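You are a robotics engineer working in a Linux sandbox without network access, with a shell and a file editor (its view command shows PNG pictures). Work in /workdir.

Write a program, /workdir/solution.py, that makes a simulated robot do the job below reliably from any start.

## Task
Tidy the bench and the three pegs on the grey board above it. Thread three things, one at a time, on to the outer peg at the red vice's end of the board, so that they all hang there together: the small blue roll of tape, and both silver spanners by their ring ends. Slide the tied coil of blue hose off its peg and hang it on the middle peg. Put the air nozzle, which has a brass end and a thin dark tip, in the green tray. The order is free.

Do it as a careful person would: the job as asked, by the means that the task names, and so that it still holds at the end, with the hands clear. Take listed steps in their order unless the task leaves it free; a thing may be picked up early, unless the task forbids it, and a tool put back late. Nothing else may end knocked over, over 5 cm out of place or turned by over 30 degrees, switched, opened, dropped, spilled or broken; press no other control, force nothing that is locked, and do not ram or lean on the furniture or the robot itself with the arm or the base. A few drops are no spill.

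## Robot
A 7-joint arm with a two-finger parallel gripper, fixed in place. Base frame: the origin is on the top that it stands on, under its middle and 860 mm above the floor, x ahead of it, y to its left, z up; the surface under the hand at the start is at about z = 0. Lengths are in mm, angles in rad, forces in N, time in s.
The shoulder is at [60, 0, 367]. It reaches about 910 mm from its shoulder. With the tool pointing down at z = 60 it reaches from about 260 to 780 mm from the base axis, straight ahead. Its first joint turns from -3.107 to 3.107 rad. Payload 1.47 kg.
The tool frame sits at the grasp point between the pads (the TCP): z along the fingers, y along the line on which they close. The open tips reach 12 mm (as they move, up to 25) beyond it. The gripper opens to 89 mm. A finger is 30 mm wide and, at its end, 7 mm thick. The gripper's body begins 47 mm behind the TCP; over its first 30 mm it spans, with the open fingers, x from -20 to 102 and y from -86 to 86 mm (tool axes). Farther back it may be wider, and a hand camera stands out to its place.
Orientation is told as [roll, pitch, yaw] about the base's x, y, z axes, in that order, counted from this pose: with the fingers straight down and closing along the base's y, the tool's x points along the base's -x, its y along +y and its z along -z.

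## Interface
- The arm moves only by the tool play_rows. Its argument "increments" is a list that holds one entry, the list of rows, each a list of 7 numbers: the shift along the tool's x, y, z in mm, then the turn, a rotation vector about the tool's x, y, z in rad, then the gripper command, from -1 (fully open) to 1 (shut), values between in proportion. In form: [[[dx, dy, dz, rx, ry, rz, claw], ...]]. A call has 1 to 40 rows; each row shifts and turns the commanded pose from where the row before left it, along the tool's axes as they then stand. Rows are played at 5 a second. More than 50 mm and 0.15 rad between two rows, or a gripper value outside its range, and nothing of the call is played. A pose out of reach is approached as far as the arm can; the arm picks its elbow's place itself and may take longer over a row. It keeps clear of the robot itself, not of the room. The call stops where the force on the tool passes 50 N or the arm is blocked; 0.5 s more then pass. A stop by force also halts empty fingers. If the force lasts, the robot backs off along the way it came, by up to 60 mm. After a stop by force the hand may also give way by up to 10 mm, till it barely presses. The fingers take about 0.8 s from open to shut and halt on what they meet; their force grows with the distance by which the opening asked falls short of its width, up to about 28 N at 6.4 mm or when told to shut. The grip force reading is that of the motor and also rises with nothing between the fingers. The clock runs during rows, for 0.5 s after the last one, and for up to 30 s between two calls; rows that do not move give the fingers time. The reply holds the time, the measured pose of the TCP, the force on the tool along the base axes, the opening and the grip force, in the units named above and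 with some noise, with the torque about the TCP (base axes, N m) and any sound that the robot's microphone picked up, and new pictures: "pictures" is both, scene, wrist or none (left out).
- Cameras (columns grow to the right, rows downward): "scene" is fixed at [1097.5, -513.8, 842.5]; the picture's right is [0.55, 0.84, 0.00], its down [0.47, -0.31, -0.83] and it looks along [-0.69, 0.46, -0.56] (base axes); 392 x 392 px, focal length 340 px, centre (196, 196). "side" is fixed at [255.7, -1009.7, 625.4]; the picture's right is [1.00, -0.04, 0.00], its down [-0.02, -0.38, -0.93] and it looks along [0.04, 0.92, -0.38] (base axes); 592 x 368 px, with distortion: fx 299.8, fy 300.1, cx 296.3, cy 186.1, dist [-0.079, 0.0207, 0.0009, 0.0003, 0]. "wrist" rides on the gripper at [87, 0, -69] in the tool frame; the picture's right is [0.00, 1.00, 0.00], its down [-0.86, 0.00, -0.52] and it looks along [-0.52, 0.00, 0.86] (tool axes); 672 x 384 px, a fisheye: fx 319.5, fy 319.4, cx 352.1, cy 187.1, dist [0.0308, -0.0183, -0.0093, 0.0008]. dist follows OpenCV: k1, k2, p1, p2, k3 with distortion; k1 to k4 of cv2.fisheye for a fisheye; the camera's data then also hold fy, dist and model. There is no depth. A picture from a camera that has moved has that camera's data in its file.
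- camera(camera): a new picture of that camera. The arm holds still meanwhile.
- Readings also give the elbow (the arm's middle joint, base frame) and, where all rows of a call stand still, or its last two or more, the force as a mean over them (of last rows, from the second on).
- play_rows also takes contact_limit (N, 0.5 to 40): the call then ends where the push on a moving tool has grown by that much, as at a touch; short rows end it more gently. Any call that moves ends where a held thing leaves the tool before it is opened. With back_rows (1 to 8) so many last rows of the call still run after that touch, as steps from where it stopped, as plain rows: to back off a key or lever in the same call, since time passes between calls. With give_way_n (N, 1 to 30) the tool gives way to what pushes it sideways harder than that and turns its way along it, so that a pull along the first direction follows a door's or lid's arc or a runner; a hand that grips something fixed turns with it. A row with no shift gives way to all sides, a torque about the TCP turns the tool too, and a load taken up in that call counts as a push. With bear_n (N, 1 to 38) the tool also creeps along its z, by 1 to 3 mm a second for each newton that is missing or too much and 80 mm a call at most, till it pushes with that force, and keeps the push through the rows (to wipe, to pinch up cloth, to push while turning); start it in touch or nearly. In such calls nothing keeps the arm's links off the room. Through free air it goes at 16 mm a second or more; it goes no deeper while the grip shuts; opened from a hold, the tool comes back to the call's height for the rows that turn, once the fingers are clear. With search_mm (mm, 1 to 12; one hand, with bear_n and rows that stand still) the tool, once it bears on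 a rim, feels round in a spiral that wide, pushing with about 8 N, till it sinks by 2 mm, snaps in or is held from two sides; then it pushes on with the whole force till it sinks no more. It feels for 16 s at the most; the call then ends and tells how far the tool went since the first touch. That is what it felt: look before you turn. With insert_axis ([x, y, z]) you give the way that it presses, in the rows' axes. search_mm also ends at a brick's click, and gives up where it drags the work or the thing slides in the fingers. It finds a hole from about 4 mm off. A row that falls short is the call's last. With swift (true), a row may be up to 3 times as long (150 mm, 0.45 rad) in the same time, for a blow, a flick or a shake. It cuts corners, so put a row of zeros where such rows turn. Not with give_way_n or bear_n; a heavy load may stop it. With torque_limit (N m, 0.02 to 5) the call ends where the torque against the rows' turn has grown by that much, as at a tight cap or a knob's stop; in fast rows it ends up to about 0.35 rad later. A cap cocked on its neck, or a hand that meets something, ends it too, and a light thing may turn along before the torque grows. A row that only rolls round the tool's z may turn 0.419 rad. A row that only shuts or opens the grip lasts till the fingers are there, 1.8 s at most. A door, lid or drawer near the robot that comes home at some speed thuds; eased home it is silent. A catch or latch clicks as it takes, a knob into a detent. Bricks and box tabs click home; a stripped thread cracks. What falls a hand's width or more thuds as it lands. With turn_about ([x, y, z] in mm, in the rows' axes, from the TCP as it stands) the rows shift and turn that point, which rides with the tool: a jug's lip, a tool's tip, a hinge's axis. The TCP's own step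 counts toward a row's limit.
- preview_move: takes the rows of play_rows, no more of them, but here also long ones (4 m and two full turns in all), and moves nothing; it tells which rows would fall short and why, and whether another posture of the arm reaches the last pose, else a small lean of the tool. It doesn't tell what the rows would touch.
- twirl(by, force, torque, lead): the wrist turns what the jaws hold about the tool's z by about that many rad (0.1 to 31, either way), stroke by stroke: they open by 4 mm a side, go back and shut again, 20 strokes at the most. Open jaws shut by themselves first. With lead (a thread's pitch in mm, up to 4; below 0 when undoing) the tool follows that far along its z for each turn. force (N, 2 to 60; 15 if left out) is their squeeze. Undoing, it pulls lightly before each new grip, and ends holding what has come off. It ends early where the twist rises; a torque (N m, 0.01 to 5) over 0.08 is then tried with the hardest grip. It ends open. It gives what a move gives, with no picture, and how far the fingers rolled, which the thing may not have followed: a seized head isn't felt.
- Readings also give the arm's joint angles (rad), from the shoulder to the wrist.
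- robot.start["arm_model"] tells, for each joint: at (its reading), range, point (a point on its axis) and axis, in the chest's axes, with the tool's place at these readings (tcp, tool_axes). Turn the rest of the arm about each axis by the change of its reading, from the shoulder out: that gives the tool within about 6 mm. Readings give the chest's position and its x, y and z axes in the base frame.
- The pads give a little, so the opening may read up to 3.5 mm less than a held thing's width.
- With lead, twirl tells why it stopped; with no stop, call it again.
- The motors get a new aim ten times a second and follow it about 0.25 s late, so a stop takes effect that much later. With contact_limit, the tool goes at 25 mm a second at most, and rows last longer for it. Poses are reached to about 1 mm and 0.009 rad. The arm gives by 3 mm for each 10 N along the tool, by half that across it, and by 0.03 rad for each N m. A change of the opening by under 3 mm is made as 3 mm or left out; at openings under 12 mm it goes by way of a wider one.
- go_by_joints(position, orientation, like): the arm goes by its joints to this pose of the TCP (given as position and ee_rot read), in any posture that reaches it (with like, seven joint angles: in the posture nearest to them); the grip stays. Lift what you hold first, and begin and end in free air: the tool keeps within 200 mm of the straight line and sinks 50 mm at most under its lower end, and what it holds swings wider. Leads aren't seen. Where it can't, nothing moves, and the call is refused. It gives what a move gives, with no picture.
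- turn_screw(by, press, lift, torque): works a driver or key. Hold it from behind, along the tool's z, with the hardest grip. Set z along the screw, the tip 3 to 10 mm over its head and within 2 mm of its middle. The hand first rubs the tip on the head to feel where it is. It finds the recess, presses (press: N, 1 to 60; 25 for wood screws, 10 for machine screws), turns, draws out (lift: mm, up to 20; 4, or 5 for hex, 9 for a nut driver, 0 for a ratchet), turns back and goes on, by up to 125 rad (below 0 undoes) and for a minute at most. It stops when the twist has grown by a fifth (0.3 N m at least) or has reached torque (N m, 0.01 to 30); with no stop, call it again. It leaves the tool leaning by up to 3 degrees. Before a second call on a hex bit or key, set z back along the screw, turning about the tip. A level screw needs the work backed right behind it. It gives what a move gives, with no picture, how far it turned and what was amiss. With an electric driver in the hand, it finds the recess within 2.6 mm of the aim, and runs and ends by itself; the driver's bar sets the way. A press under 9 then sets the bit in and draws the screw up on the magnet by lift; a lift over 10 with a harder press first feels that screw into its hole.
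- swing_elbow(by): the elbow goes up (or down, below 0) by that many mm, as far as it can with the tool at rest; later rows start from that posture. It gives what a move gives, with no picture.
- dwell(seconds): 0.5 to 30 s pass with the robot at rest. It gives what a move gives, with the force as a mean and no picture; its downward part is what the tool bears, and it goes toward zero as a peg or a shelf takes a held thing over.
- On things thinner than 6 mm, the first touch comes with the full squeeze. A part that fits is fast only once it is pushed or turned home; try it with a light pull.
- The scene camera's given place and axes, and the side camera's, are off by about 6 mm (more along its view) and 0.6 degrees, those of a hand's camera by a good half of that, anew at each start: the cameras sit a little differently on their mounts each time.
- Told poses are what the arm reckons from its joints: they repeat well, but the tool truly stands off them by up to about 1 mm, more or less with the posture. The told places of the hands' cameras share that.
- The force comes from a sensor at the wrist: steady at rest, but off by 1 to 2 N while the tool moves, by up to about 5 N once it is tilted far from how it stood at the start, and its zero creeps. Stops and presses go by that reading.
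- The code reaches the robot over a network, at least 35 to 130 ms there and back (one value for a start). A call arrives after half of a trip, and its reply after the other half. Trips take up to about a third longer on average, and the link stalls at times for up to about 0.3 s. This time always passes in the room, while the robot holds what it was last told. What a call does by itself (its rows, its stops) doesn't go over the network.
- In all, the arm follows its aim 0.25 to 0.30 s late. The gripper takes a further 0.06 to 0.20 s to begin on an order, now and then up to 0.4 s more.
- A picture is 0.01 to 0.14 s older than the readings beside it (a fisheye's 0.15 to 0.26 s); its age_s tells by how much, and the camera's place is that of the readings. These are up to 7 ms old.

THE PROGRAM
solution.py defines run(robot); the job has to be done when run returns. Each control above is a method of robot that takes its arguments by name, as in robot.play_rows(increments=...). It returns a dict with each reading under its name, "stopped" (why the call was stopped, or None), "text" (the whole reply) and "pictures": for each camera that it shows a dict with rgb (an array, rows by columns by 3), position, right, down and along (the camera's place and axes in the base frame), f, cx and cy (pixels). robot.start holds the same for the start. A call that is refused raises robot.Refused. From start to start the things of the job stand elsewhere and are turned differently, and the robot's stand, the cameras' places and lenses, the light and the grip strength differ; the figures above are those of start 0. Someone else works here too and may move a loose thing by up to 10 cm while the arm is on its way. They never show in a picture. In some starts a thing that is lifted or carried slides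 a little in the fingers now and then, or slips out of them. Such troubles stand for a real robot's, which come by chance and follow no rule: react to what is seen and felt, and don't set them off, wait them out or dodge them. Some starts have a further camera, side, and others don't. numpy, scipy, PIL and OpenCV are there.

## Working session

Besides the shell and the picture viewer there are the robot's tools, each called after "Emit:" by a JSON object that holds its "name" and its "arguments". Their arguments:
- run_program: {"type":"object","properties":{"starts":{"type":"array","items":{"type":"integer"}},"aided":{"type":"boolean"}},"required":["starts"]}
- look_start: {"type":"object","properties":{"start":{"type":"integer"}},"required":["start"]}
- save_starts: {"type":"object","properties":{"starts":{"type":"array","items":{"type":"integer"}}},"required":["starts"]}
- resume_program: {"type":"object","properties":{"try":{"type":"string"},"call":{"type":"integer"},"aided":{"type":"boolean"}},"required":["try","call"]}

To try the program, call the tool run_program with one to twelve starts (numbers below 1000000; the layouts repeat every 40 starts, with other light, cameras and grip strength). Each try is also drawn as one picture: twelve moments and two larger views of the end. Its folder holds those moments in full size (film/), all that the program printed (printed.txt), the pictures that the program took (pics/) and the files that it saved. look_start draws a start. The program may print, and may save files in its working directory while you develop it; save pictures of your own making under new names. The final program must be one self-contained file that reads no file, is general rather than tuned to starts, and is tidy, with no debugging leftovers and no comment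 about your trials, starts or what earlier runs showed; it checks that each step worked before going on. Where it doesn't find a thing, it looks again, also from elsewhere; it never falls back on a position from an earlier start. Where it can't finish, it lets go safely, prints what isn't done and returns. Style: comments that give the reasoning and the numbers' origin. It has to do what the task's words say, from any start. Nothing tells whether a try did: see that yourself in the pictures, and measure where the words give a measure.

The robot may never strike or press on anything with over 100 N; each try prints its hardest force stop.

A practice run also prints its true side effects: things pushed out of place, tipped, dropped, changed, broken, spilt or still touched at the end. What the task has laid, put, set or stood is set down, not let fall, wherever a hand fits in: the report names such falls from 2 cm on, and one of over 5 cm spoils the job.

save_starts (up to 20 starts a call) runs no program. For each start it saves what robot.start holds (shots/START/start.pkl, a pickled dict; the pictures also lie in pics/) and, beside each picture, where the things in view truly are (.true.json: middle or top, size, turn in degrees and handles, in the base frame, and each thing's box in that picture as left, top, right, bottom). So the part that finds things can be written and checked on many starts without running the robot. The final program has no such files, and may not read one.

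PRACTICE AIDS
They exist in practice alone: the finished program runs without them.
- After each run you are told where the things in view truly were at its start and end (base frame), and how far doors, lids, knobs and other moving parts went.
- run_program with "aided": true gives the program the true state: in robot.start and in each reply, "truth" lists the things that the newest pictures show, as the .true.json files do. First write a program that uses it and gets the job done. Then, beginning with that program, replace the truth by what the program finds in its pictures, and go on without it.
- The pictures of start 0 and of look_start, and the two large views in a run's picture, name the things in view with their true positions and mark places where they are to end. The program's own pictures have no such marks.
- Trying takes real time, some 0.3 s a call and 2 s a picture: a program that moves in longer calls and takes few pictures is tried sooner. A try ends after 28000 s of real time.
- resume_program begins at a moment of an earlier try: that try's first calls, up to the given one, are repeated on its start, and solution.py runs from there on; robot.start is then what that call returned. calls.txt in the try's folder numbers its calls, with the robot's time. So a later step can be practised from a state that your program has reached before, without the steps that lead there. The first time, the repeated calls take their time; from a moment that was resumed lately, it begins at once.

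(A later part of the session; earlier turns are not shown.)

```bash
cd /workdir; cat src/60_bench.py src/70_grips.py
```

```text
# ------------------------------------------------------------- finding the things on the bench

BENCH_HUE = (0.155, 0.08)  # the greenness and blueness of the bench's mat
RING_X = 74.4              # from a spanner's middle to the middle of its ring
RING_RADII = (7.3, 10.5)
TAPE_RADII = (16.0, 20.0, 31.0)  # its bore, its card core, its outside


def material(view, name):
    """How much each pixel looks like that material, from 0 to 1; the limits lie between the things' hues."""
    green, blue = view.green - BENCH_HUE[0], view.blue - BENCH_HUE[1]
    if name.startswith("not "):
        return 1 - material(view, name[4:])
    if name == "backdrop":  # bright things bleed their hue a pixel into the bench
        return cv2.dilate(material(view, "green"), np.ones((3, 3)))
    if name == "bare":
        return material(view, "green") * ramp(green, 0.14, 0.08)
    return {"green": lambda: ramp(green, -0.09, -0.04) * ramp(np.abs(blue), 0.25, 0.12),
            "tray": lambda: ramp(green, 0.04, 0.12) * ramp(np.abs(blue), 0.35, 0.2),
            "grey": lambda: ramp(green, -0.04, -0.11) * ramp(np.abs(blue + 0.1), 0.4, 0.25),
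            "blue": lambda: ramp(blue, 0.2, 0.4),
            "brass": lambda: ramp(blue, -0.25, -0.5) * ramp(green, -0.45, -0.3),
            "red": lambda: ramp(green, -0.45, -0.6) * ramp(blue, -0.5, -0.8)}[name]()


def bar(x, y, start, end, half_width):
    """The distance from a bar along x, below zero inside it; the outlines below are such distances."""
    return np.maximum(np.maximum(start - x, x - end), np.abs(y) - half_width)


def annulus(x, y, inner, outer):
    return np.abs(np.hypot(x, y) - (inner + outer) / 2) - (outer - inner) / 2


def spanner_outline(x, y):
    head = np.maximum(np.hypot(x + 73.5, y) - 14.5, -bar(x, y, -100, -70, 6.5))
    return np.minimum.reduce([annulus(x - RING_X, y, *RING_RADII), head, bar(x, y, -66, 66, 6.3 - x / 55)])


def tape_outline(x, y):
    return np.hypot(x, y) - TAPE_RADII[2]


def nozzle_outline(x, y):
    return np.minimum.reduce([bar(x, y, 38, 50, 8), bar(x, y, -27, 40, 6), bar(x, y, -51, 0, 2)])


def tray_outline(x, y):
    return bar(x, y, -55, 55, 50)


def round_about(outline, near, far, side=0):
    """A band along an outline; with a side, only on its left (1) or right (-1)."""
    return lambda x, y: np.maximum.reduce([near - outline(x, y), outline(x, y) - far, -side * y - 9 * (side == 0)])


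class Shape:
    """A kind of thing as it lies: x runs along it, toward a spanner's ring or the nozzle's brass end.

    Each part is (material, outline, heights); it looks the same again after a turn by period.
    """

    def __init__(self, name, outline, radius, thickness, period, parts):
        self.name, self.outline, self.radius, self.thickness = name, outline, radius, thickness
        self.period, self.parts = period, parts

    def spheres(self):
        """Spheres that cover it, in its own frame."""
        size = max(self.thickness / 2, 7)
        x, y = np.mgrid[-self.radius:self.radius + 1:size, -2 * size:2.1 * size:size].reshape(2, -1)
        return np.array([(u, v, self.thickness / 2, size) for u, v in zip(x, y) if self.outline(u, v) < 0])


SPANNER = Shape("spanner", spanner_outline, 98, 9, 2 * np.pi, [
    ("grey", lambda x, y: spanner_outline(x, y) + 20 * (np.abs(x) > 58), [6]),
    ("grey", lambda x, y: spanner_outline(x, y) + 20 * (np.abs(x) < 45), [6]),
    ("backdrop", round_about(spanner_outline, 1.5, 8, 1), [6]),
    ("backdrop", round_about(spanner_outline, 1.5, 8, -1), [6])])
TAPE = Shape("tape", tape_outline, 48, 19, 0, [
    ("blue", lambda x, y: annulus(x, y, *TAPE_RADII[1:]), [19]),
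    ("not blue", lambda x, y: annulus(x, y, 10, TAPE_RADII[1]), [19]),
    ("not blue", round_about(tape_outline, 3, 12), [0, 19])])
NOZZLE = Shape("nozzle", nozzle_outline, 62, 16, 2 * np.pi, [
    ("brass", lambda x, y: bar(x, y, 13, 50, 6), [9]), ("grey", lambda x, y: bar(x, y, -27, 11, 3), [8]),
    ("backdrop", round_about(nozzle_outline, 2, 9), [8])])
TRAY = Shape("tray", tray_outline, 86, 30, np.pi, [
    ("tray", round_about(tray_outline, -12, 0), [2, 30]), ("not tray", round_about(tray_outline, 0, 10), [2, 30])])


def lying(position, yaw):
    """The frame of a thing that lies on the bench."""
    return np.array([position[0], position[1], 0.0]), turn(UP * yaw)


def placed(frame, points):
    return frame[0] + np.asarray(points) @ frame[1].T


def in_sight(view, points):
    """1 where the points are in the picture and hidden neither by the hand nor by the robot's plate."""
    seen = view.sample(view.shows(), points)
    for z in PLATE[:, 2]:
        share = (z - points[..., 2:]) / (view.position[2] - points[..., 2:] + 1e-6)
        xy = (points + (view.position - points) * share)[..., :2]
        seen[(xy > PLATE[0, :2]).all(-1) & (xy < PLATE[1, :2]).all(-1) & (np.abs(share[..., 0] - 0.5) < 0.5)] = 0
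    return seen


def shape_scores(view, shape, frame, reach, pitch, angles):
    """How well the shape fits, by angle, y and x about that frame: the product of its parts' fits."""
    half = int(shape.radius / pitch)
    steps = np.arange(-half - int(reach / pitch), half + int(reach / pitch) + 1) * pitch
    grid = frame[0] + steps[:, None, None] * frame[1][:, 1] + steps[:, None] * frame[1][:, 0]
    x, y = np.meshgrid(*[np.arange(-half, half + 1) * pitch] * 2)
    scores = 1
    for name, outline, heights in shape.parts:
        planes = np.array([grid + z * frame[1][:, 2] for z in heights])
        seen, image = in_sight(view, planes).min(0), view.sample(material(view, name), planes)
        # A tall thing stands only where it shows both at its foot and at its top.
        image = seen * (image.max(0) if name.startswith("not ") else image.min(0))
        fits = []
        for cos, sin in zip(np.cos(angles), np.sin(angles)):
            mask = ramp(outline(x * cos + y * sin, y * cos - x * sin), pitch / 2, -pitch / 2)
            match, shown = (cv2.matchTemplate(i, mask / mask.sum(), cv2.TM_CCORR) for i in (image, seen))
            fits.append((match + 0.1 * (1 - shown)) / (shown + 0.2 * (1 - shown)))  # a hidden part counts half
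        scores = scores * np.array(fits)
    return scores


def refine(view, shape, frame, reach=10):
    """The shape's score and frame, found within that reach and 8 degrees of the given one."""
    angles = np.arange(-8, 9, 2) * DEG if shape.period else np.zeros(1)
    scores = shape_scores(view, shape, frame, reach, 1.0, angles)
    _, (k, _) = peak(scores.max((1, 2))[None])
    score, place = peak(scores[int(round(k))])
    angle = np.interp(k, np.arange(len(angles)), angles)
    return score, (frame[0] + frame[1][:, :2] @ (place - reach), frame[1] @ turn(UP * angle))


def find_lying(view, shape, near=None, reach=520):
    """The things of that shape on the bench as (score, frame), best first."""
    origin = lying(view.position if near is None else near, 0)
    angles = np.arange(0, shape.period + 1e-3, 6 * DEG)
    scores = shape_scores(view, shape, origin, reach, 3.0, angles)
    best, found = scores.max(0), []
    places = np.argwhere((best > 0.25) & (best == ndimage.maximum_filter(best, 21)))
    for row, column in sorted(places, key=lambda place: -best[tuple(place)])[:4]:
        position = origin[0][:2] + 3.0 * (np.array([column, row]) - len(best) // 2)
        angle = angles[scores[:, row, column].argmax()]
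        fits = [refine(view, shape, lying(position, angle + half)) for half in (0, np.pi)[:1 + (shape is SPANNER)]]
        # A bright ring swells in the picture and may pass for the open end, unless that is in sight as well.
        found.append(max(fits, key=lambda f: f[0] + 0.09 * in_sight(view, placed(f[1], [[RING_X, 0, 6]]))[0]))
    return sorted([f for f in found if f[0] > 0.3], key=lambda f: -f[0])


def displacement(shape, was, now):
    """The least move, in the base frame, that brings a lying thing from one frame to the other."""
    angle = bearing(now[1][:, 0]) - bearing(was[1][:, 0])
    angle = (angle + shape.period / 2) % shape.period - shape.period / 2 if shape.period else 0.0
    return now[0] - turn(UP * angle) @ was[0], turn(UP * angle)


def fit_ring(view, held):
    """The frame of a held spanner in the tool's, from the edges of its ring; and a score of up to 1.

    Between the pads it can slide along itself and pivot; the small shift aside takes up the camera's error.
    """
    image = cv2.GaussianBlur(np.log(view.rgb + 12), (0, 0), 0.8)
    angles = np.arange(0, 360, 7.5) * DEG
    radial = np.array([heading(a) for a in angles])
    camera = compose(invert(compose(view.pose, held)), (view.position, view.axes))[0] - [RING_X, 0, 0]
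    facing, free, top = radial @ camera > 9, np.cos(angles) > -0.75, UP * SPANNER.thickness
    # The rim of the hole, its far rim where the wall inside shows, and the outline but for the shank.
    normals = np.vstack([radial, radial[radial @ camera < -9], radial[free]])
    edges = np.vstack([RING_RADII[0] * radial + top, RING_RADII[0] * radial[radial @ camera < -9],
                       (RING_RADII[1] * radial + top * ~facing[:, None])[free]]) + [RING_X, 0, 0]
    pinch, best = np.array([0, 0, tip_reach(12) - 3]), np.zeros(3)
    for spans, steps in (((16, 4, 12), (0.8, 0.8, 4)), ((2.4, 0.8, 4), (0.2, 0.2, 1))):
        slides, asides, pivots = (b + np.arange(-span, span + 0.01, step) for b, span, step in zip(best, spans, steps))
        shifts = np.array([[slide, aside, 0] for slide in slides for aside in asides])
        results = []
        for pivot in pivots:
            spin = turn([0, pivot * DEG, 0])
            frame = compose((pinch - spin @ pinch, spin), held)
            origin, axes = compose(view.pose, frame)
            outer, inner = (view.sample(image, origin + (shifts[:, None] + edges + side * normals) @ axes.T)
                            for side in (0.45, -0.45))
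            scores = np.tanh(np.linalg.norm(outer - inner, axis=-1) / 0.3).mean(1) - 0.003 * abs(pivot)
            k = np.argmax(scores)
            results.append((scores[k], [*shifts[k, :2], pivot], compose(frame, (shifts[k], np.eye(3)))))
        score, best, frame = max(results, key=lambda result: result[0])
    return score, frame


def spanners_hanging(view, bend, into):
    """How many spanners hang on a peg, in a view from some 40 degrees aside.

    They mirror the room, so only their sharp upright edges tell: those of one span up to 14 mm, of two 19 or more.
    """
    middle = bend + into * ROD_LENGTH / 2
    steps, drops = np.arange(-42.0, 42, 0.5), np.arange(58.0, 112, 1.5)  # below where the tape ends
    points = middle + steps[:, None] * unit(np.cross(middle - view.position, UP)) - drops[:, None, None] * UP
    image = ndimage.uniform_filter1d(view.sample(cv2.GaussianBlur(np.log(view.rgb + 12), (0, 0), 0.7), points), 5, 0)
    shown = view.sample(view.shows(), points)[:, 3:]
    sharp = (np.linalg.norm(image[:, 3:] - image[:, :-3], axis=-1) * shown).sum(0) > 0.14 * np.maximum(shown.sum(0), 12)
    return 0 if not sharp.any() else 1 if np.ptp(steps[3:][sharp]) < 16.5 else 2


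def tape_hanging(view, bend, into):
    """1 if the tape's blue face shows on a peg, else 0."""
    middle = bend - UP * (TAPE_RADII[0] - ROD_RADIUS)
    face = circle(middle, np.mean(TAPE_RADII[1:]), np.cross(into, UP), UP)
    points = face + np.arange(-10.0, ROD_LENGTH, 3)[:, None, None] * into
    return int(view.sample(material(view, "blue"), points).mean(1).max() > 0.7)


class Bench:
    """What may stand on the bench: the space through which no view has yet shown bare mat."""

    CELL, LAYER, REACH = 8.0, 15.0, 960.0

    def __init__(self):
        steps, heights = np.arange(-self.REACH, self.REACH, self.CELL), np.arange(3.0, TRANSIT_Z + 60, self.LAYER)
        self.points = np.stack(np.meshgrid(steps, steps, heights, indexing="ij"), -1)
        self.ground = self.points[:, :, 0]
        self.solid = self.points[..., 2] < TRANSIT_Z - 10
        self.bare = np.zeros(self.ground.shape[:2], bool)  # as the newest view of each place showed it
        self.vice = (5000.0, None)  # the largest red patch so far: its area in square mm, and its middle

    def add(self, view):
        patches = ndimage.label(view.sample(material(view, "red"), self.points[:, :, 3]) > 0.5)[0]
        largest = patches == 1 + np.argmax(np.bincount(patches.ravel(), minlength=2)[1:])
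        if largest.sum() * self.CELL ** 2 > self.vice[0]:
            self.vice = (largest.sum() * self.CELL ** 2, self.ground[largest].mean(0))
        bare = material(view, "bare") * view.shows()
        if bare.max() > 0.8:  # the gauge's column has the mat's hue, but is darker
            bare = cv2.erode(bare * (view.light > np.median(view.light[bare > 0.8]) - 0.4), np.ones((3, 3)))
        points = self.points[self.solid]
        pixels = np.round(view.project(points)).astype(int)
        inside = ((pixels >= 0) & (pixels < bare.shape[::-1])).all(1) & (points[:, 2] < view.position[2])
        self.solid[self.solid] = ~inside | (bare[tuple((pixels * inside[:, None]).T[::-1])] < 0.8)
        seen = in_sight(view, self.ground) > 0.9
        self.bare[seen] = view.sample(material(view, "bare"), self.ground)[seen] > 0.6

    def top(self):
        """The cells of the bench's top: the hull of the largest bare patch, as the floor has green specks."""
        patches = ndimage.label(ndimage.binary_opening(~self.solid[:, :, 0], np.ones((5, 5))))[0]
        cells = np.argwhere(patches == 1 + np.argmax(np.bincount(patches.ravel(), minlength=2)[1:]))
        top = np.zeros(patches.shape, np.uint8)
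        if len(cells):
            cv2.fillConvexPoly(top, cv2.convexHull(cells[:, ::-1].astype(np.int32)), 1)
        return ndimage.binary_erosion(top, iterations=3)

    def clutter(self, known):
        """A function that gives the gaps of spheres to all that may stand there.

        Known things are (shape, frame, the height to which it counts).
        """
        xy = self.ground[..., :2]
        counts = self.top() & self.solid[:, :, 0] & ~((xy > PLATE[0, :2] - 25) & (xy < PLATE[1, :2] + 25)).all(-1)
        solid = self.solid & counts[..., None]
        for shape, frame, height in known:
            near = shape.outline(*np.moveaxis((self.ground - frame[0]) @ frame[1][:, :2], -1, 0)) < 14
            solid[near] &= self.points[0, 0, :, 2] < height
        # Space that was only ever seen against the floor floats; real things rise from the top.
        solid = ndimage.binary_propagation(solid & (self.points[..., 2] < self.LAYER), np.ones((3, 3, 3)), solid)
        solid = np.flip(np.logical_or.accumulate(np.flip(solid, 2), 2), 2)
        size = np.array([self.CELL, self.CELL, self.LAYER])
        solid[0, 0, 0] = True  # the distances need something to be counted from
        distance = ndimage.distance_transform_edt(~solid, size) - ndimage.distance_transform_edt(solid, size)
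        return lambda centres, radii: ndimage.map_coordinates(
            distance, np.moveaxis((centres - self.points[0, 0, 0]) / size, -1, 0), order=1, mode="nearest") - radii

    def free_places(self, radius):
        """Points of the bench with that much bare mat all round, or the roomiest that there are."""
        room = ndimage.distance_transform_edt(self.bare & self.top(), self.CELL)[::4, ::4]
        return self.ground[::4, ::4][room >= min(radius, 0.8 * room.max())]

# ------------------------------------------------------- ways to grip, to put down and to hang

TOOL_DOWN = np.diag([1.0, -1.0, -1.0])  # the tool's axes in the frame of a thing that it grips from above
WIDTHS = {SPANNER: (7, 17), NOZZLE: (7, 20), TAPE: (54, 66)}  # the opening reads so on a good grip


class Way:
    """A straight-line path of the tool, what it costs, and the shape of the hand on it."""

    def __init__(self, cost, path, hand, **notes):
        self.cost, self.path, self.hand = cost, path, hand
        self.postures = []
        vars(self).update(notes)

    def spheres(self):
        poses = self.path[:1] + through(self.path, 60, 1.0)
        return np.array([placed(pose, self.hand[:, :3]) for pose in poses]), self.hand[:, 3]


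def carried(shape, held):
    """The spheres of a thing whose frame in the tool's is held."""
    spheres = shape.spheres()
    return np.column_stack([placed(held, spheres[:, :3]), spheres[:, 3]])


def held_as(shape, along, lean, flipped):
    """The frame, in the tool's, of a thing gripped that far along it by fingertips 1 mm above the bench.

    A lean above zero points the fingers toward the camera's side, and one corner of them comes lowest.
    """
    axes = turn(UP * np.pi * flipped) @ TOOL_DOWN @ turn([0, lean, 0])
    tip = tip_reach(np.mean(WIDTHS[shape]))
    pinch = axes @ [-np.clip(lean / (30 * DEG), -1, 1) * 12, 0, tip]
    lowest = min((axes @ [x, 0, tip])[2] for x in (-15, 15))
    return invert((np.array([along - pinch[0], 0, 1 - lowest]), axes))


def grips(shape):
    """Ways to hold a thing, as (cost, its frame in the tool's, whether it can be hung or laid so)."""
    # A spanner is hung with its ring on the camera's side, far enough from the fingers to be seen
    # whole. The nozzle's brass end is the better one to see.
    alongs = {SPANNER: (20, 35, 5, -15, -45), NOZZLE: (0, 22, -17), TAPE: (0,)}[shape]
    for (k, along), lean, flipped in itertools.product(enumerate(alongs), (0, 15, -15, 30, -30, 45, 57), (0, 1)):
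        if not (flipped and shape is TAPE):
            fit = shape is not SPANNER or (not flipped and along > 0 and lean >= -15)
            yield 0.4 * k + abs(lean) / 20 + 0.7 * flipped, held_as(shape, along, lean * DEG, flipped), fit


def approaches(pose, back, hand, board):
    """Paths down to a pose on the bench, with their costs; back is the way that the fingers leave it."""
    # At the top the camera has to see what lies below, so the fingers lean a little toward its side.
    axes = pose[1] @ turn([0, max(0, 8 * DEG - np.arcsin(pose[1][2, 0])), 0])
    height = TRANSIT_Z + 25 - (hand[:, :3] @ axes[2] - hand[:, 3]).min()

    def above(low):
        return np.array([*low[0][:2], height]), axes

    near = moved(pose, 70 * back)
    yield 0.0, [above(near), near, pose]
    if board and board.gaps(above(near)[0], False) < 160:  # the hand comes in under the pegs
        yield 0.3, [moved(above(near), -100 * board.into), near, pose]
    if np.linalg.norm(pose[0][:2]) < 330:  # a thing that reaches under the plate is first drawn out
        out = 70 * unit((pose[0] - np.clip(pose[0], PLATE[0], PLATE[1])) * [1, 1, 0] + 1e-3 * pose[0] * [1, 1, 0])
        low = moved(pose, 12 * UP)
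        yield 0.6, [above(moved(near, out)), moved(near, out), moved(low, out), low, pose]


def ways_to_grip(shape, frame, board):
    """The ways to grip a lying thing.

    A bar that is met askew turns to the closing pads, but not a thin one that only their corners reach.
    """
    skews = np.arange(0, 360, 20) if shape is TAPE else np.array([0, 20, -20, 40, -40])
    for (cost, held, fit), skew in itertools.product(grips(shape), skews * DEG):
        askew = 0 if shape is TAPE else abs(skew)
        opening = min(WIDTHS[shape][1] / np.cos(askew) + 30 * np.tan(askew) + 16, OPEN - 4)
        grip = invert(held)  # the thing turns about the place where it is pinched
        pivot = np.array([(grip[0] + grip[1][:, 2] * tip_reach(10))[0] * (askew > 0), 0, 0])
        on_thing = compose((pivot - turn(UP * skew) @ pivot, turn(UP * skew)), grip)
        pose = compose(frame, on_thing)
        fit &= not (shape is SPANNER and askew and -grip[1][2, 2] < np.cos(20 * DEG))
        hand = np.vstack([hand_spheres(opening), carried(shape, held)])
        for extra, path in approaches(pose, -pose[1][:, 2], hand, board):
            yield Way(cost + extra + askew / (12 * DEG) + 3 * (not fit), path, hand,
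                      held=held, fit=fit, askew=askew, opening=opening)


def ways_to_put(shape, held, frames, board):
    """The ways to bring a held thing straight down to one of these (cost, frame)."""
    opening = WIDTHS[shape][1] + 8
    hand = np.vstack([hand_spheres(opening), carried(shape, held)])
    for cost, frame in frames:
        for extra, path in approaches(compose(frame, invert(held)), UP, hand, board):
            yield Way(cost + extra, path, hand, frame=frame, held=held, opening=opening)


def places_in_tray(tray):
    """The nozzle is as long as the tray is wide, so it goes along a diagonal; being round, it may be rolled."""
    for diagonal, aside, roll, pitch in itertools.product((42, 138, 222, 318), (0, 6, -6),
                                                          (0, 15, -15, 30, -30, 42, -42), (0, 9, -9)):
        axes = tray[1] @ turn(UP * (diagonal + aside) * DEG) @ turn([0, pitch * DEG, 0]) @ turn([roll * DEG, 0, 0])
        middle = tray[0] + UP * (11 + 50 * np.sin(abs(pitch) * DEG))  # the floor is 3 thick, the nozzle's radius 8
        yield abs(aside) / 10 + abs(roll) / 15 + abs(pitch) / 5, (middle - 8 * axes[:, 2], axes)


def tray_gaps(tray, centres):
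    """Distances to the tray's walls."""
    x, y, z = np.moveaxis((centres - tray[0]) @ tray[1], -1, 0)
    return np.hypot(np.maximum(np.abs(tray_outline(x, y) + 1.5) - 1.5, 0), np.maximum(z - TRAY.thickness, 0))


def hole_in(shape, held):
    """The frame of a held thing's hole: x points up when it hangs, z back out of the board."""
    return compose(held, (np.array([RING_X if shape is SPANNER else 0, 0, shape.thickness / 2]), np.eye(3)))


def threading(hole, bend, into, depth, roll=0.0):
    """The tool's poses that lead a hole along a peg's axis, from before the board to that far behind the bend.

    The hole is square to the rod, nearly so to the tip, and halfway between at the bend.
    """
    tip, level = tip_direction(into), tool_axes(-into, UP) @ turn(UP * roll)
    across = np.cross(UP, into)
    # From the first station the camera sees the hole against the plain board above the peg.
    stations = [(bend - 75 * into + 80 * UP, 0), (bend + (TIP_LENGTH + 16) * tip, 30),
                (bend + (TIP_LENGTH - 5) * tip, 30), (bend + 0.5 * UP, 18), (bend + 8 * into, 5),
                (bend + depth * into, 0)]
    return [compose((point, turn(across * pitch * DEG) @ level), invert(hole)) for point, pitch in stations]
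```

```bash
cd /workdir; sed -n 1,330p src/80_job.py
```

```text
# ------------------------------------------------------------------------------------ the job

SURE = {SPANNER: 0.55, TAPE: 0.68, NOZZLE: 0.55, TRAY: 0.55}  # look-alikes score about 0.1 less at the most
SURE_OF_RING = 0.62
TO_HANG = {SPANNER: 2, TAPE: 1}


class Worker:
    """Knows the room, plans the arm's ways through it and backs out of those that fail."""

    def __init__(self, robot):
        self.arm = Arm(robot)
        self.eye = Eye(self.arm)
        self.board = None
        self.coil = None       # its centre and the level direction into the board
        self.way = None        # the way that the tool is on, if it has left free air
        self.blocked = []      # the ends of ways that were given up

    def room(self, low=False, near=False):
        """The gaps of spheres to the room: low lets them down to the bench, near between the pegs."""
        def gaps(centres, radii):
            if self.board:
                ahead = self.board.gaps(centres, near)
            elif self.coil:
                ahead = (self.coil[0] - centres) @ self.coil[1] - 90
            else:  # nothing is known yet, so the arm stays about as close as it started
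                ahead = 470 - np.linalg.norm(centres[..., :2], axis=-1)
            floor = np.where(radii > 15, 0, -99) if low else TRANSIT_Z  # fingers and loads may touch the bench
            bumps = [np.linalg.norm(centres - bump, axis=-1) - 20 for bump in self.arm.bumps]
            return np.minimum.reduce([ahead, centres[..., 2] - floor, *bumps]) - radii
        return gaps

    def visit(self, pose, near=False):
        """Goes to a pose in free air; False if it cannot be reached."""
        room, self.way = self.room(near=near), None
        return self.arm.travel(self.arm.postures([pose], room), room)

    def choose(self, ways, room, clutter=None, accept=lambda way: True, enough=5):
        """The best few of the ways that the arm can go, best first; nearness to clutter only costs."""
        def crowding(centres, radii):
            return (15 - clutter(centres, radii).min(initial=15)) / 5 if clutter else 0

        def tried(end):
            return sum(4 for position, axes in self.blocked if np.linalg.norm(position - end[0]) < 30
                       and np.linalg.norm(turn_between(axes, end[1])) < 25 * DEG)

        clear, bare = [], len(hand_spheres(OPEN))
        for way in ways:
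            centres, radii = way.spheres()
            if min(room(centres, radii).min(), clear_of_stand(centres, radii).min()) > 0:
                # The load is counted by itself, or a neighbour that it lies against would hide all else.
                crowded = crowding(centres[:, :bare], radii[:bare]) + crowding(centres[:, bare:], radii[bare:])
                clear.append((way.cost + crowded + tried(way.path[-1]), way))
        good = []
        for cost, way in sorted(clear, key=lambda c: c[0]):
            if len(good) == enough:
                break
            way.postures = self.arm.postures(way.path, room, way.hand, seeds=40)
            if way.postures and accept(way):
                centres, radii = self.arm.model.spheres(way.postures[0][2], way.hand)
                links = slice(Kinematics.FOREARM.start, Kinematics.HAND)
                good.append((cost + way.postures[0][0] + crowding(centres[:, links], radii[links]), way))
        return [way for _, way in sorted(good, key=lambda g: g[0])]

    def begin(self, ways, room):
        """Goes to the start of the first of these ways that can be come to, and gives that way."""
        self.way = None
        for way in ways:
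            if self.arm.travel(self.arm.postures(way.path, room, way.hand, seeds=200) or way.postures, self.room()):
                self.way = way
                return way
        raise Failed("the arm has no way there")

    def let_go(self, opening):
        self.arm.set_opening(opening)
        self.arm.load = NO_LOAD


class BoardWorker(Worker):
    """Finds the board and its pegs, and moves the coil."""

    def find_coil(self):
        self.coil = find_coil(self.eye.look())
        self.arm.set_opening(8)  # open fingers would stand in the way near the pegs
        axis = self.arm.model.shoulder * [1, 1, 0]
        first = bearing(self.arm.pose[0] - axis)
        for (height, pitch), aside in itertools.product(((680, 20), (560, 0)), (0, 65, -65, 130, -130, 180)):
            azimuth = first + aside * DEG
            place = axis + 270 * heading(azimuth) + height * UP
            if not self.coil and self.visit(camera_pose(place, azimuth, pitch * DEG)):
                self.coil = find_coil(self.eye.look())
        if not self.coil:
            raise Failed("the coil is not to be seen")

    def find_board(self):
        """The coil shows where the board is; the free pegs stand in a row with it."""
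        self.find_coil()
        views = []
        for aside, back, up in ((0, 260, 200), (240, 230, 160), (-240, 230, 160), (120, 240, 100), (-120, 240, 100)):
            centre, into = self.coil
            place = centre + aside * np.cross(into, UP) - back * into + up * UP
            if not self.visit(camera_pose(place, bearing(into), 12 * DEG)):
                continue
            views.append(self.eye.look())
            self.coil = refit_coil(views, centre, into, 25)[:2]
            pegs = pegs_beside([views[0], views[-1]], *self.coil)[:2] if len(views) > 1 else []
            if len(pegs) == 2 and np.linalg.norm(pegs[1] + self.coil[0] - 2 * pegs[0]) < 100:  # evenly spaced
                (middle, outer), into, _, _ = fit_pegs(views, pegs, self.coil[1], self.eye.mount)
                self.board = Board([2 * middle - outer, middle, outer], into)
                return self.measure_peg(2, views)
        raise Failed("the two free pegs are not to be seen")

    def measure_peg(self, index, views=()):
        """Looks at an outer peg from close by and from several sides, which also gives the camera's mount."""
        board, close = self.board, []
        self.arm.set_opening(8)
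        for aside, up in ((-40, 20), (-40, 45), (0, 40), (40, 45), (40, 20), (-20, 25), (20, 25), (-55, 30), (55, 30)):
            azimuth = bearing(board.into) + aside * DEG
            place = board.bends[index] + 140 * (UP * np.sin(up * DEG) - heading(azimuth) * np.cos(up * DEG))
            pose = camera_pose(place, azimuth - aside * DEG / 2, (up - 20) * DEG)
            if len(close) < 5 and self.visit(pose, near=True):
                close.append(self.eye.look())
        bends, into, mount, misses = fit_pegs([*views, *close], board.bends[[1, index]], board.into, None)
        if sum(miss < 1.5 for miss in misses[1]) < 3:
            raise Failed("the peg could not be measured")
        board.bends[[1, index]], self.eye.mount = bends, mount
        self.board = Board(board.bends, into)

    def look_at_coil(self):
        """Measures the coil from two sides; gives the peg that it hangs on, or None."""
        (centre, _), views, into = self.coil, [], self.board.into
        for aside, back in ((0, 190), (25, 190), (-25, 190), (45, 170), (-45, 170)):
            azimuth = bearing(into) + aside * DEG
            if len(views) < 2 and self.visit(camera_pose(centre - back * heading(azimuth) + 110 * UP, azimuth, 0)):
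                views.append(self.eye.look())
        for bend in sorted(self.board.bends, key=lambda bend: np.linalg.norm(bend - centre)):
            guess = bend + into * ROD_LENGTH / 2 - UP * COIL_SAG
            *coil, quality = refit_coil(views, *refit_coil(views, guess, into, 30)[:2])
            if quality > 0.7 and np.linalg.norm(coil[0] - guess) < ROD_LENGTH / 2 + 8:
                self.coil = tuple(coil)
                return int(np.argmin(np.linalg.norm(self.board.bends - bend, axis=1)))
        return None

    def ways_for_coil(self, hung):
        """Ways that grip the coil, lift it off its peg, and bring it round and down to that centre."""
        (centre, normal), into = self.coil, self.board.into
        # It hangs by the inside of its top turn; 28 mm higher, a peg's tip passes well inside it.
        lift = 28 * UP
        out, before = (c + lift - into * ((c - self.board.bends[1]) @ into + 55) for c in (centre, hung))
        stations = (centre - 110 * into, centre, centre + lift, out, before, hung + lift, hung, hung - 110 * into)
        # The bundle is gripped at a side, where the coil's weight cannot tip it, and just off the ties.
        for at, pitch, yaw in itertools.product((25, -25, 155, 205), (0, 20, -20, 40), (0, 20, -20)):
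            radial = np.cross(normal, UP) * np.cos(at * DEG) + UP * np.sin(at * DEG)
            axes = tool_axes(normal, UP - radial * radial[2]) @ turn([yaw * DEG, 0, 0]) @ turn([0, -pitch * DEG, 0])
            path = [(station + COIL_RADIUS * radial - 10 * axes[:, 2], axes) for station in stations]
            yield Way(abs(pitch) / 20 + abs(yaw) / 10, path, hand_spheres(44), opening=44, before=before)

    def back_off(self):
        """Makes the way out a straight one from the board, which leaves what hangs there alone."""
        depth = (self.arm.pose[0] - self.board.bends[1]) @ self.board.into
        self.way.path = [moved(self.arm.pose, -max(depth + 85, 20) * self.board.into), self.arm.pose]

    def move_coil(self):
        arm, room = self.arm, self.room(near=True)
        peg = self.look_at_coil()
        if peg == 1:
            return
        if peg is None:
            raise Failed("the coil is on no peg")
        hung = self.board.bends[1] + self.board.into * ROD_LENGTH / 2 - UP * COIL_SAG
        arm.set_opening(44)
        way = self.begin(self.choose(self.ways_for_coil(hung), room), room)
        try:
            arm.go(way.path[1:2], step=8, contact_limit=4)
            if not 3 < arm.set_opening(0) < 16:
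                raise Failed("the fingers missed the coil")
            arm.go(way.path[2:5], step=6, contact_limit=5)
            self.hang_coil(way)
        except Failed:
            if arm.claw > 0.99 and arm.opening > 3:  # still held, so it goes back to where it hung
                arm.retrace(way.path[1:7], step=6, contact_limit=8)
            raise
        finally:
            self.let_go(way.opening)
            self.back_off()
        arm.retrace(way.path, step=12)
        self.coil = (hung, self.board.into)
        if self.look_at_coil() != 1:
            raise Failed("the coil is not seen on the middle peg")

    def hang_coil(self, way):
        """From before the middle peg, brings the held coil over its tip and lowers it till it rests."""
        arm, slid = self.arm, np.zeros(3)
        for _ in range(3):
            now, _, quality = refit_coil([self.eye.look()], way.before + slid, self.coil[1], 25)
            slid = now - way.before if quality > 0.4 else slid
            path = [moved(pose, -slid) for pose in (way.path[4], way.path[5], moved(way.path[6], 8 * UP))]
            if not arm.follow(path, step=5, contact_limit=4):
                if arm.touch(-22 * UP, 1.2, 2) and arm.opening > 3:
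                    return
            if arm.opening < 3:
                raise Failed("the coil has slipped out of the fingers")
            arm.retrace(way.path[4:5] + path, step=6)
        raise Failed("the coil did not come to rest on the middle peg")


class BenchWorker(BoardWorker):
    """Finds the things on the bench, takes them up and puts them down."""

    def __init__(self, robot):
        super().__init__(robot)
        self.bench = Bench()
        self.seen = {shape: [] for shape in SURE}  # (score, frame) of what lies there, the next to take first
        self.shape = self.held = None              # what the hand holds, and its frame in the tool's
        self.lost_at = {}                          # where each kind of thing was last known to be
        self.nozzle_laid = False                   # whether the hand has set it down in the tray

    def forget(self, shape, position):
        self.seen[shape] = [s for s in self.seen[shape] if np.linalg.norm(s[1][0] - position) > 28]

    def scan(self):
        """Looks, notes all that shows on the bench, and forgets what has left bare mat in its place."""
        if not self.shape and self.arm.claw > -1:
            self.arm.set_opening(OPEN)  # which takes the fingers out of the middle of the picture
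        view = self.eye.look()
        self.bench.add(view)
        bare = material(view, "bare") * view.shows()
        for shape in SURE:
            self.seen[shape] = [(score, frame) for score, frame in self.seen[shape]
                                if view.sample(bare, placed(frame, shape.spheres()[:, :3])).mean() < 0.85]
            for score, frame in find_lying(view, shape):
                rivals = [s for s, f in self.seen[shape] if np.linalg.norm(f[0] - frame[0]) <= 28]
                if score > max([SURE[shape]] + rivals):
                    self.forget(shape, frame[0])
                    self.seen[shape] = sorted(self.seen[shape] + [(score, frame)], key=lambda s: -s[0])

    def survey(self, enough, aside=0.0):
        """Looks over the bench, round the robot from the board on, till enough() says so."""
        axis = self.arm.model.shoulder * [1, 1, 0]
        first = bearing(self.board.into if self.board else self.arm.pose[0] - axis)
        sense = np.sign(np.cross(self.board.into, self.board.across)[2]) if self.board else 1
        for k, turned in enumerate((45, 90, 135, 0, -45, 180, -90, -135)):
            if k >= 3 and enough():
                break
            azimuth = first + sense * (turned * DEG + aside)
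            # The camera looks 31 degrees back toward the robot; the fingers lean out to make up for it.
            for radius, pitch in ((400, 80), (620, 60))[::-1 if k % 2 else 1]:
                places = (axis + (radius - nearer) * heading(azimuth) + 490 * UP for nearer in (0, 80, 160))
                if any(self.visit(camera_pose(place, azimuth, pitch * DEG)) for place in places):
                    self.scan()

    def look_round(self, point, enough):
        """Looks down at a place of the bench, from up to three sides, till enough() says so."""
        outward, looks = bearing(point - self.arm.model.shoulder), 0
        for back, aside in ((0, 0), (150, 0), (100, 170), (100, -170), (250, 100), (250, -100), (330, 0), (-150, 0)):
            place = point * [1, 1, 0] + turn(UP * outward) @ [-back, aside, 420]
            pitch = 70 * DEG - np.arctan2(back, 420)
            if any(self.visit(camera_pose(place, outward + yaw * DEG, pitch)) for yaw in (0, 50, -50)):
                self.scan()
                looks += 1
                if enough() or looks == 3:
                    break

    def locate(self, shape):
        """The frame of a thing of that shape; if none is known, it is looked for."""
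        if not self.seen[shape] and shape in self.lost_at:
            self.look_round(self.lost_at[shape], lambda: self.seen[shape])
        for aside in (0, 22 * DEG):
            if not self.seen[shape]:
                self.survey(lambda: self.seen[shape], aside)
        if not self.seen[shape]:
            raise Missing(f"no {shape.name} is to be seen on the bench")
        return self.seen[shape][0][1]

    def spot(self, view, shape, frame):
        """Finds a thing again, which may have been moved by 10 cm; notes and gives its frame now, or None."""
        self.bench.add(view)
        self.forget(shape, frame[0])
        self.lost_at[shape] = frame[0]
        found = [f for f in find_lying(view, shape, frame[0], 130) if f[0] > SURE[shape]]
        if not found:
            return None
        score, frame = min(found, key=lambda f: np.linalg.norm(f[1][0] - frame[0]))
        self.forget(shape, frame[0])
        self.seen[shape].insert(0, (score, frame))
        return frame

    def clutter(self, without=None):
        """The gaps of spheres to what stands on the bench; of the tray, only its walls count."""
        trays = [frame for _, frame in self.seen[TRAY]]
        gaps = self.bench.clutter([(shape, frame, 0 if frame is without or shape is TRAY else shape.thickness)
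                                   for shape, seen in self.seen.items() for _, frame in seen])
        return lambda centres, radii: np.minimum.reduce(
            [gaps(centres, radii)] + [tray_gaps(tray, centres) - radii for tray in trays])

    def aim(self, view, way, shape, frame, allowed):
        """Corrects a way to where its thing lies now; gives that frame, or None if it is far off."""
        now = self.spot(view, shape, frame)
        if now is None:
            return None
        change = displacement(shape, frame, now)
        if np.linalg.norm(now[0] - frame[0]) > allowed or abs(bearing(change[1][:, 0])) > 8 * DEG:
            return None
        way.path[1:] = [compose(change, pose) for pose in way.path[1:]]
        return now

    def come_to(self, shape, plan):
        """Goes down to just above a thing on the way that plan(its frame) begins, and gives that way.

        Someone may move the thing meanwhile, so it is looked at from the top of the way, unless the hand
        hides it there, and again from close by.
        """
        for _ in range(6):
            frame = self.locate(shape)
            way = plan(frame)
            view = self.eye.look()
            if in_sight(view, placed(frame, shape.spheres()[:, :3])).mean() > 0.6:
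                frame = self.aim(view, way, shape, frame, 6)
            if frame:
                if not self.shape:
                    self.arm.set_opening(way.opening)
                self.arm.go(way.path[1:2], step=10, contact_limit=5)
                if self.aim(self.eye.look(), way, shape, frame, 9):
                    return way
                self.arm.go(way.path[:1], step=15)
                if not self.seen[shape]:
                    self.blocked.append(way.path[-1])
        raise Failed(f"the {shape.name} was never where it had been seen")
```

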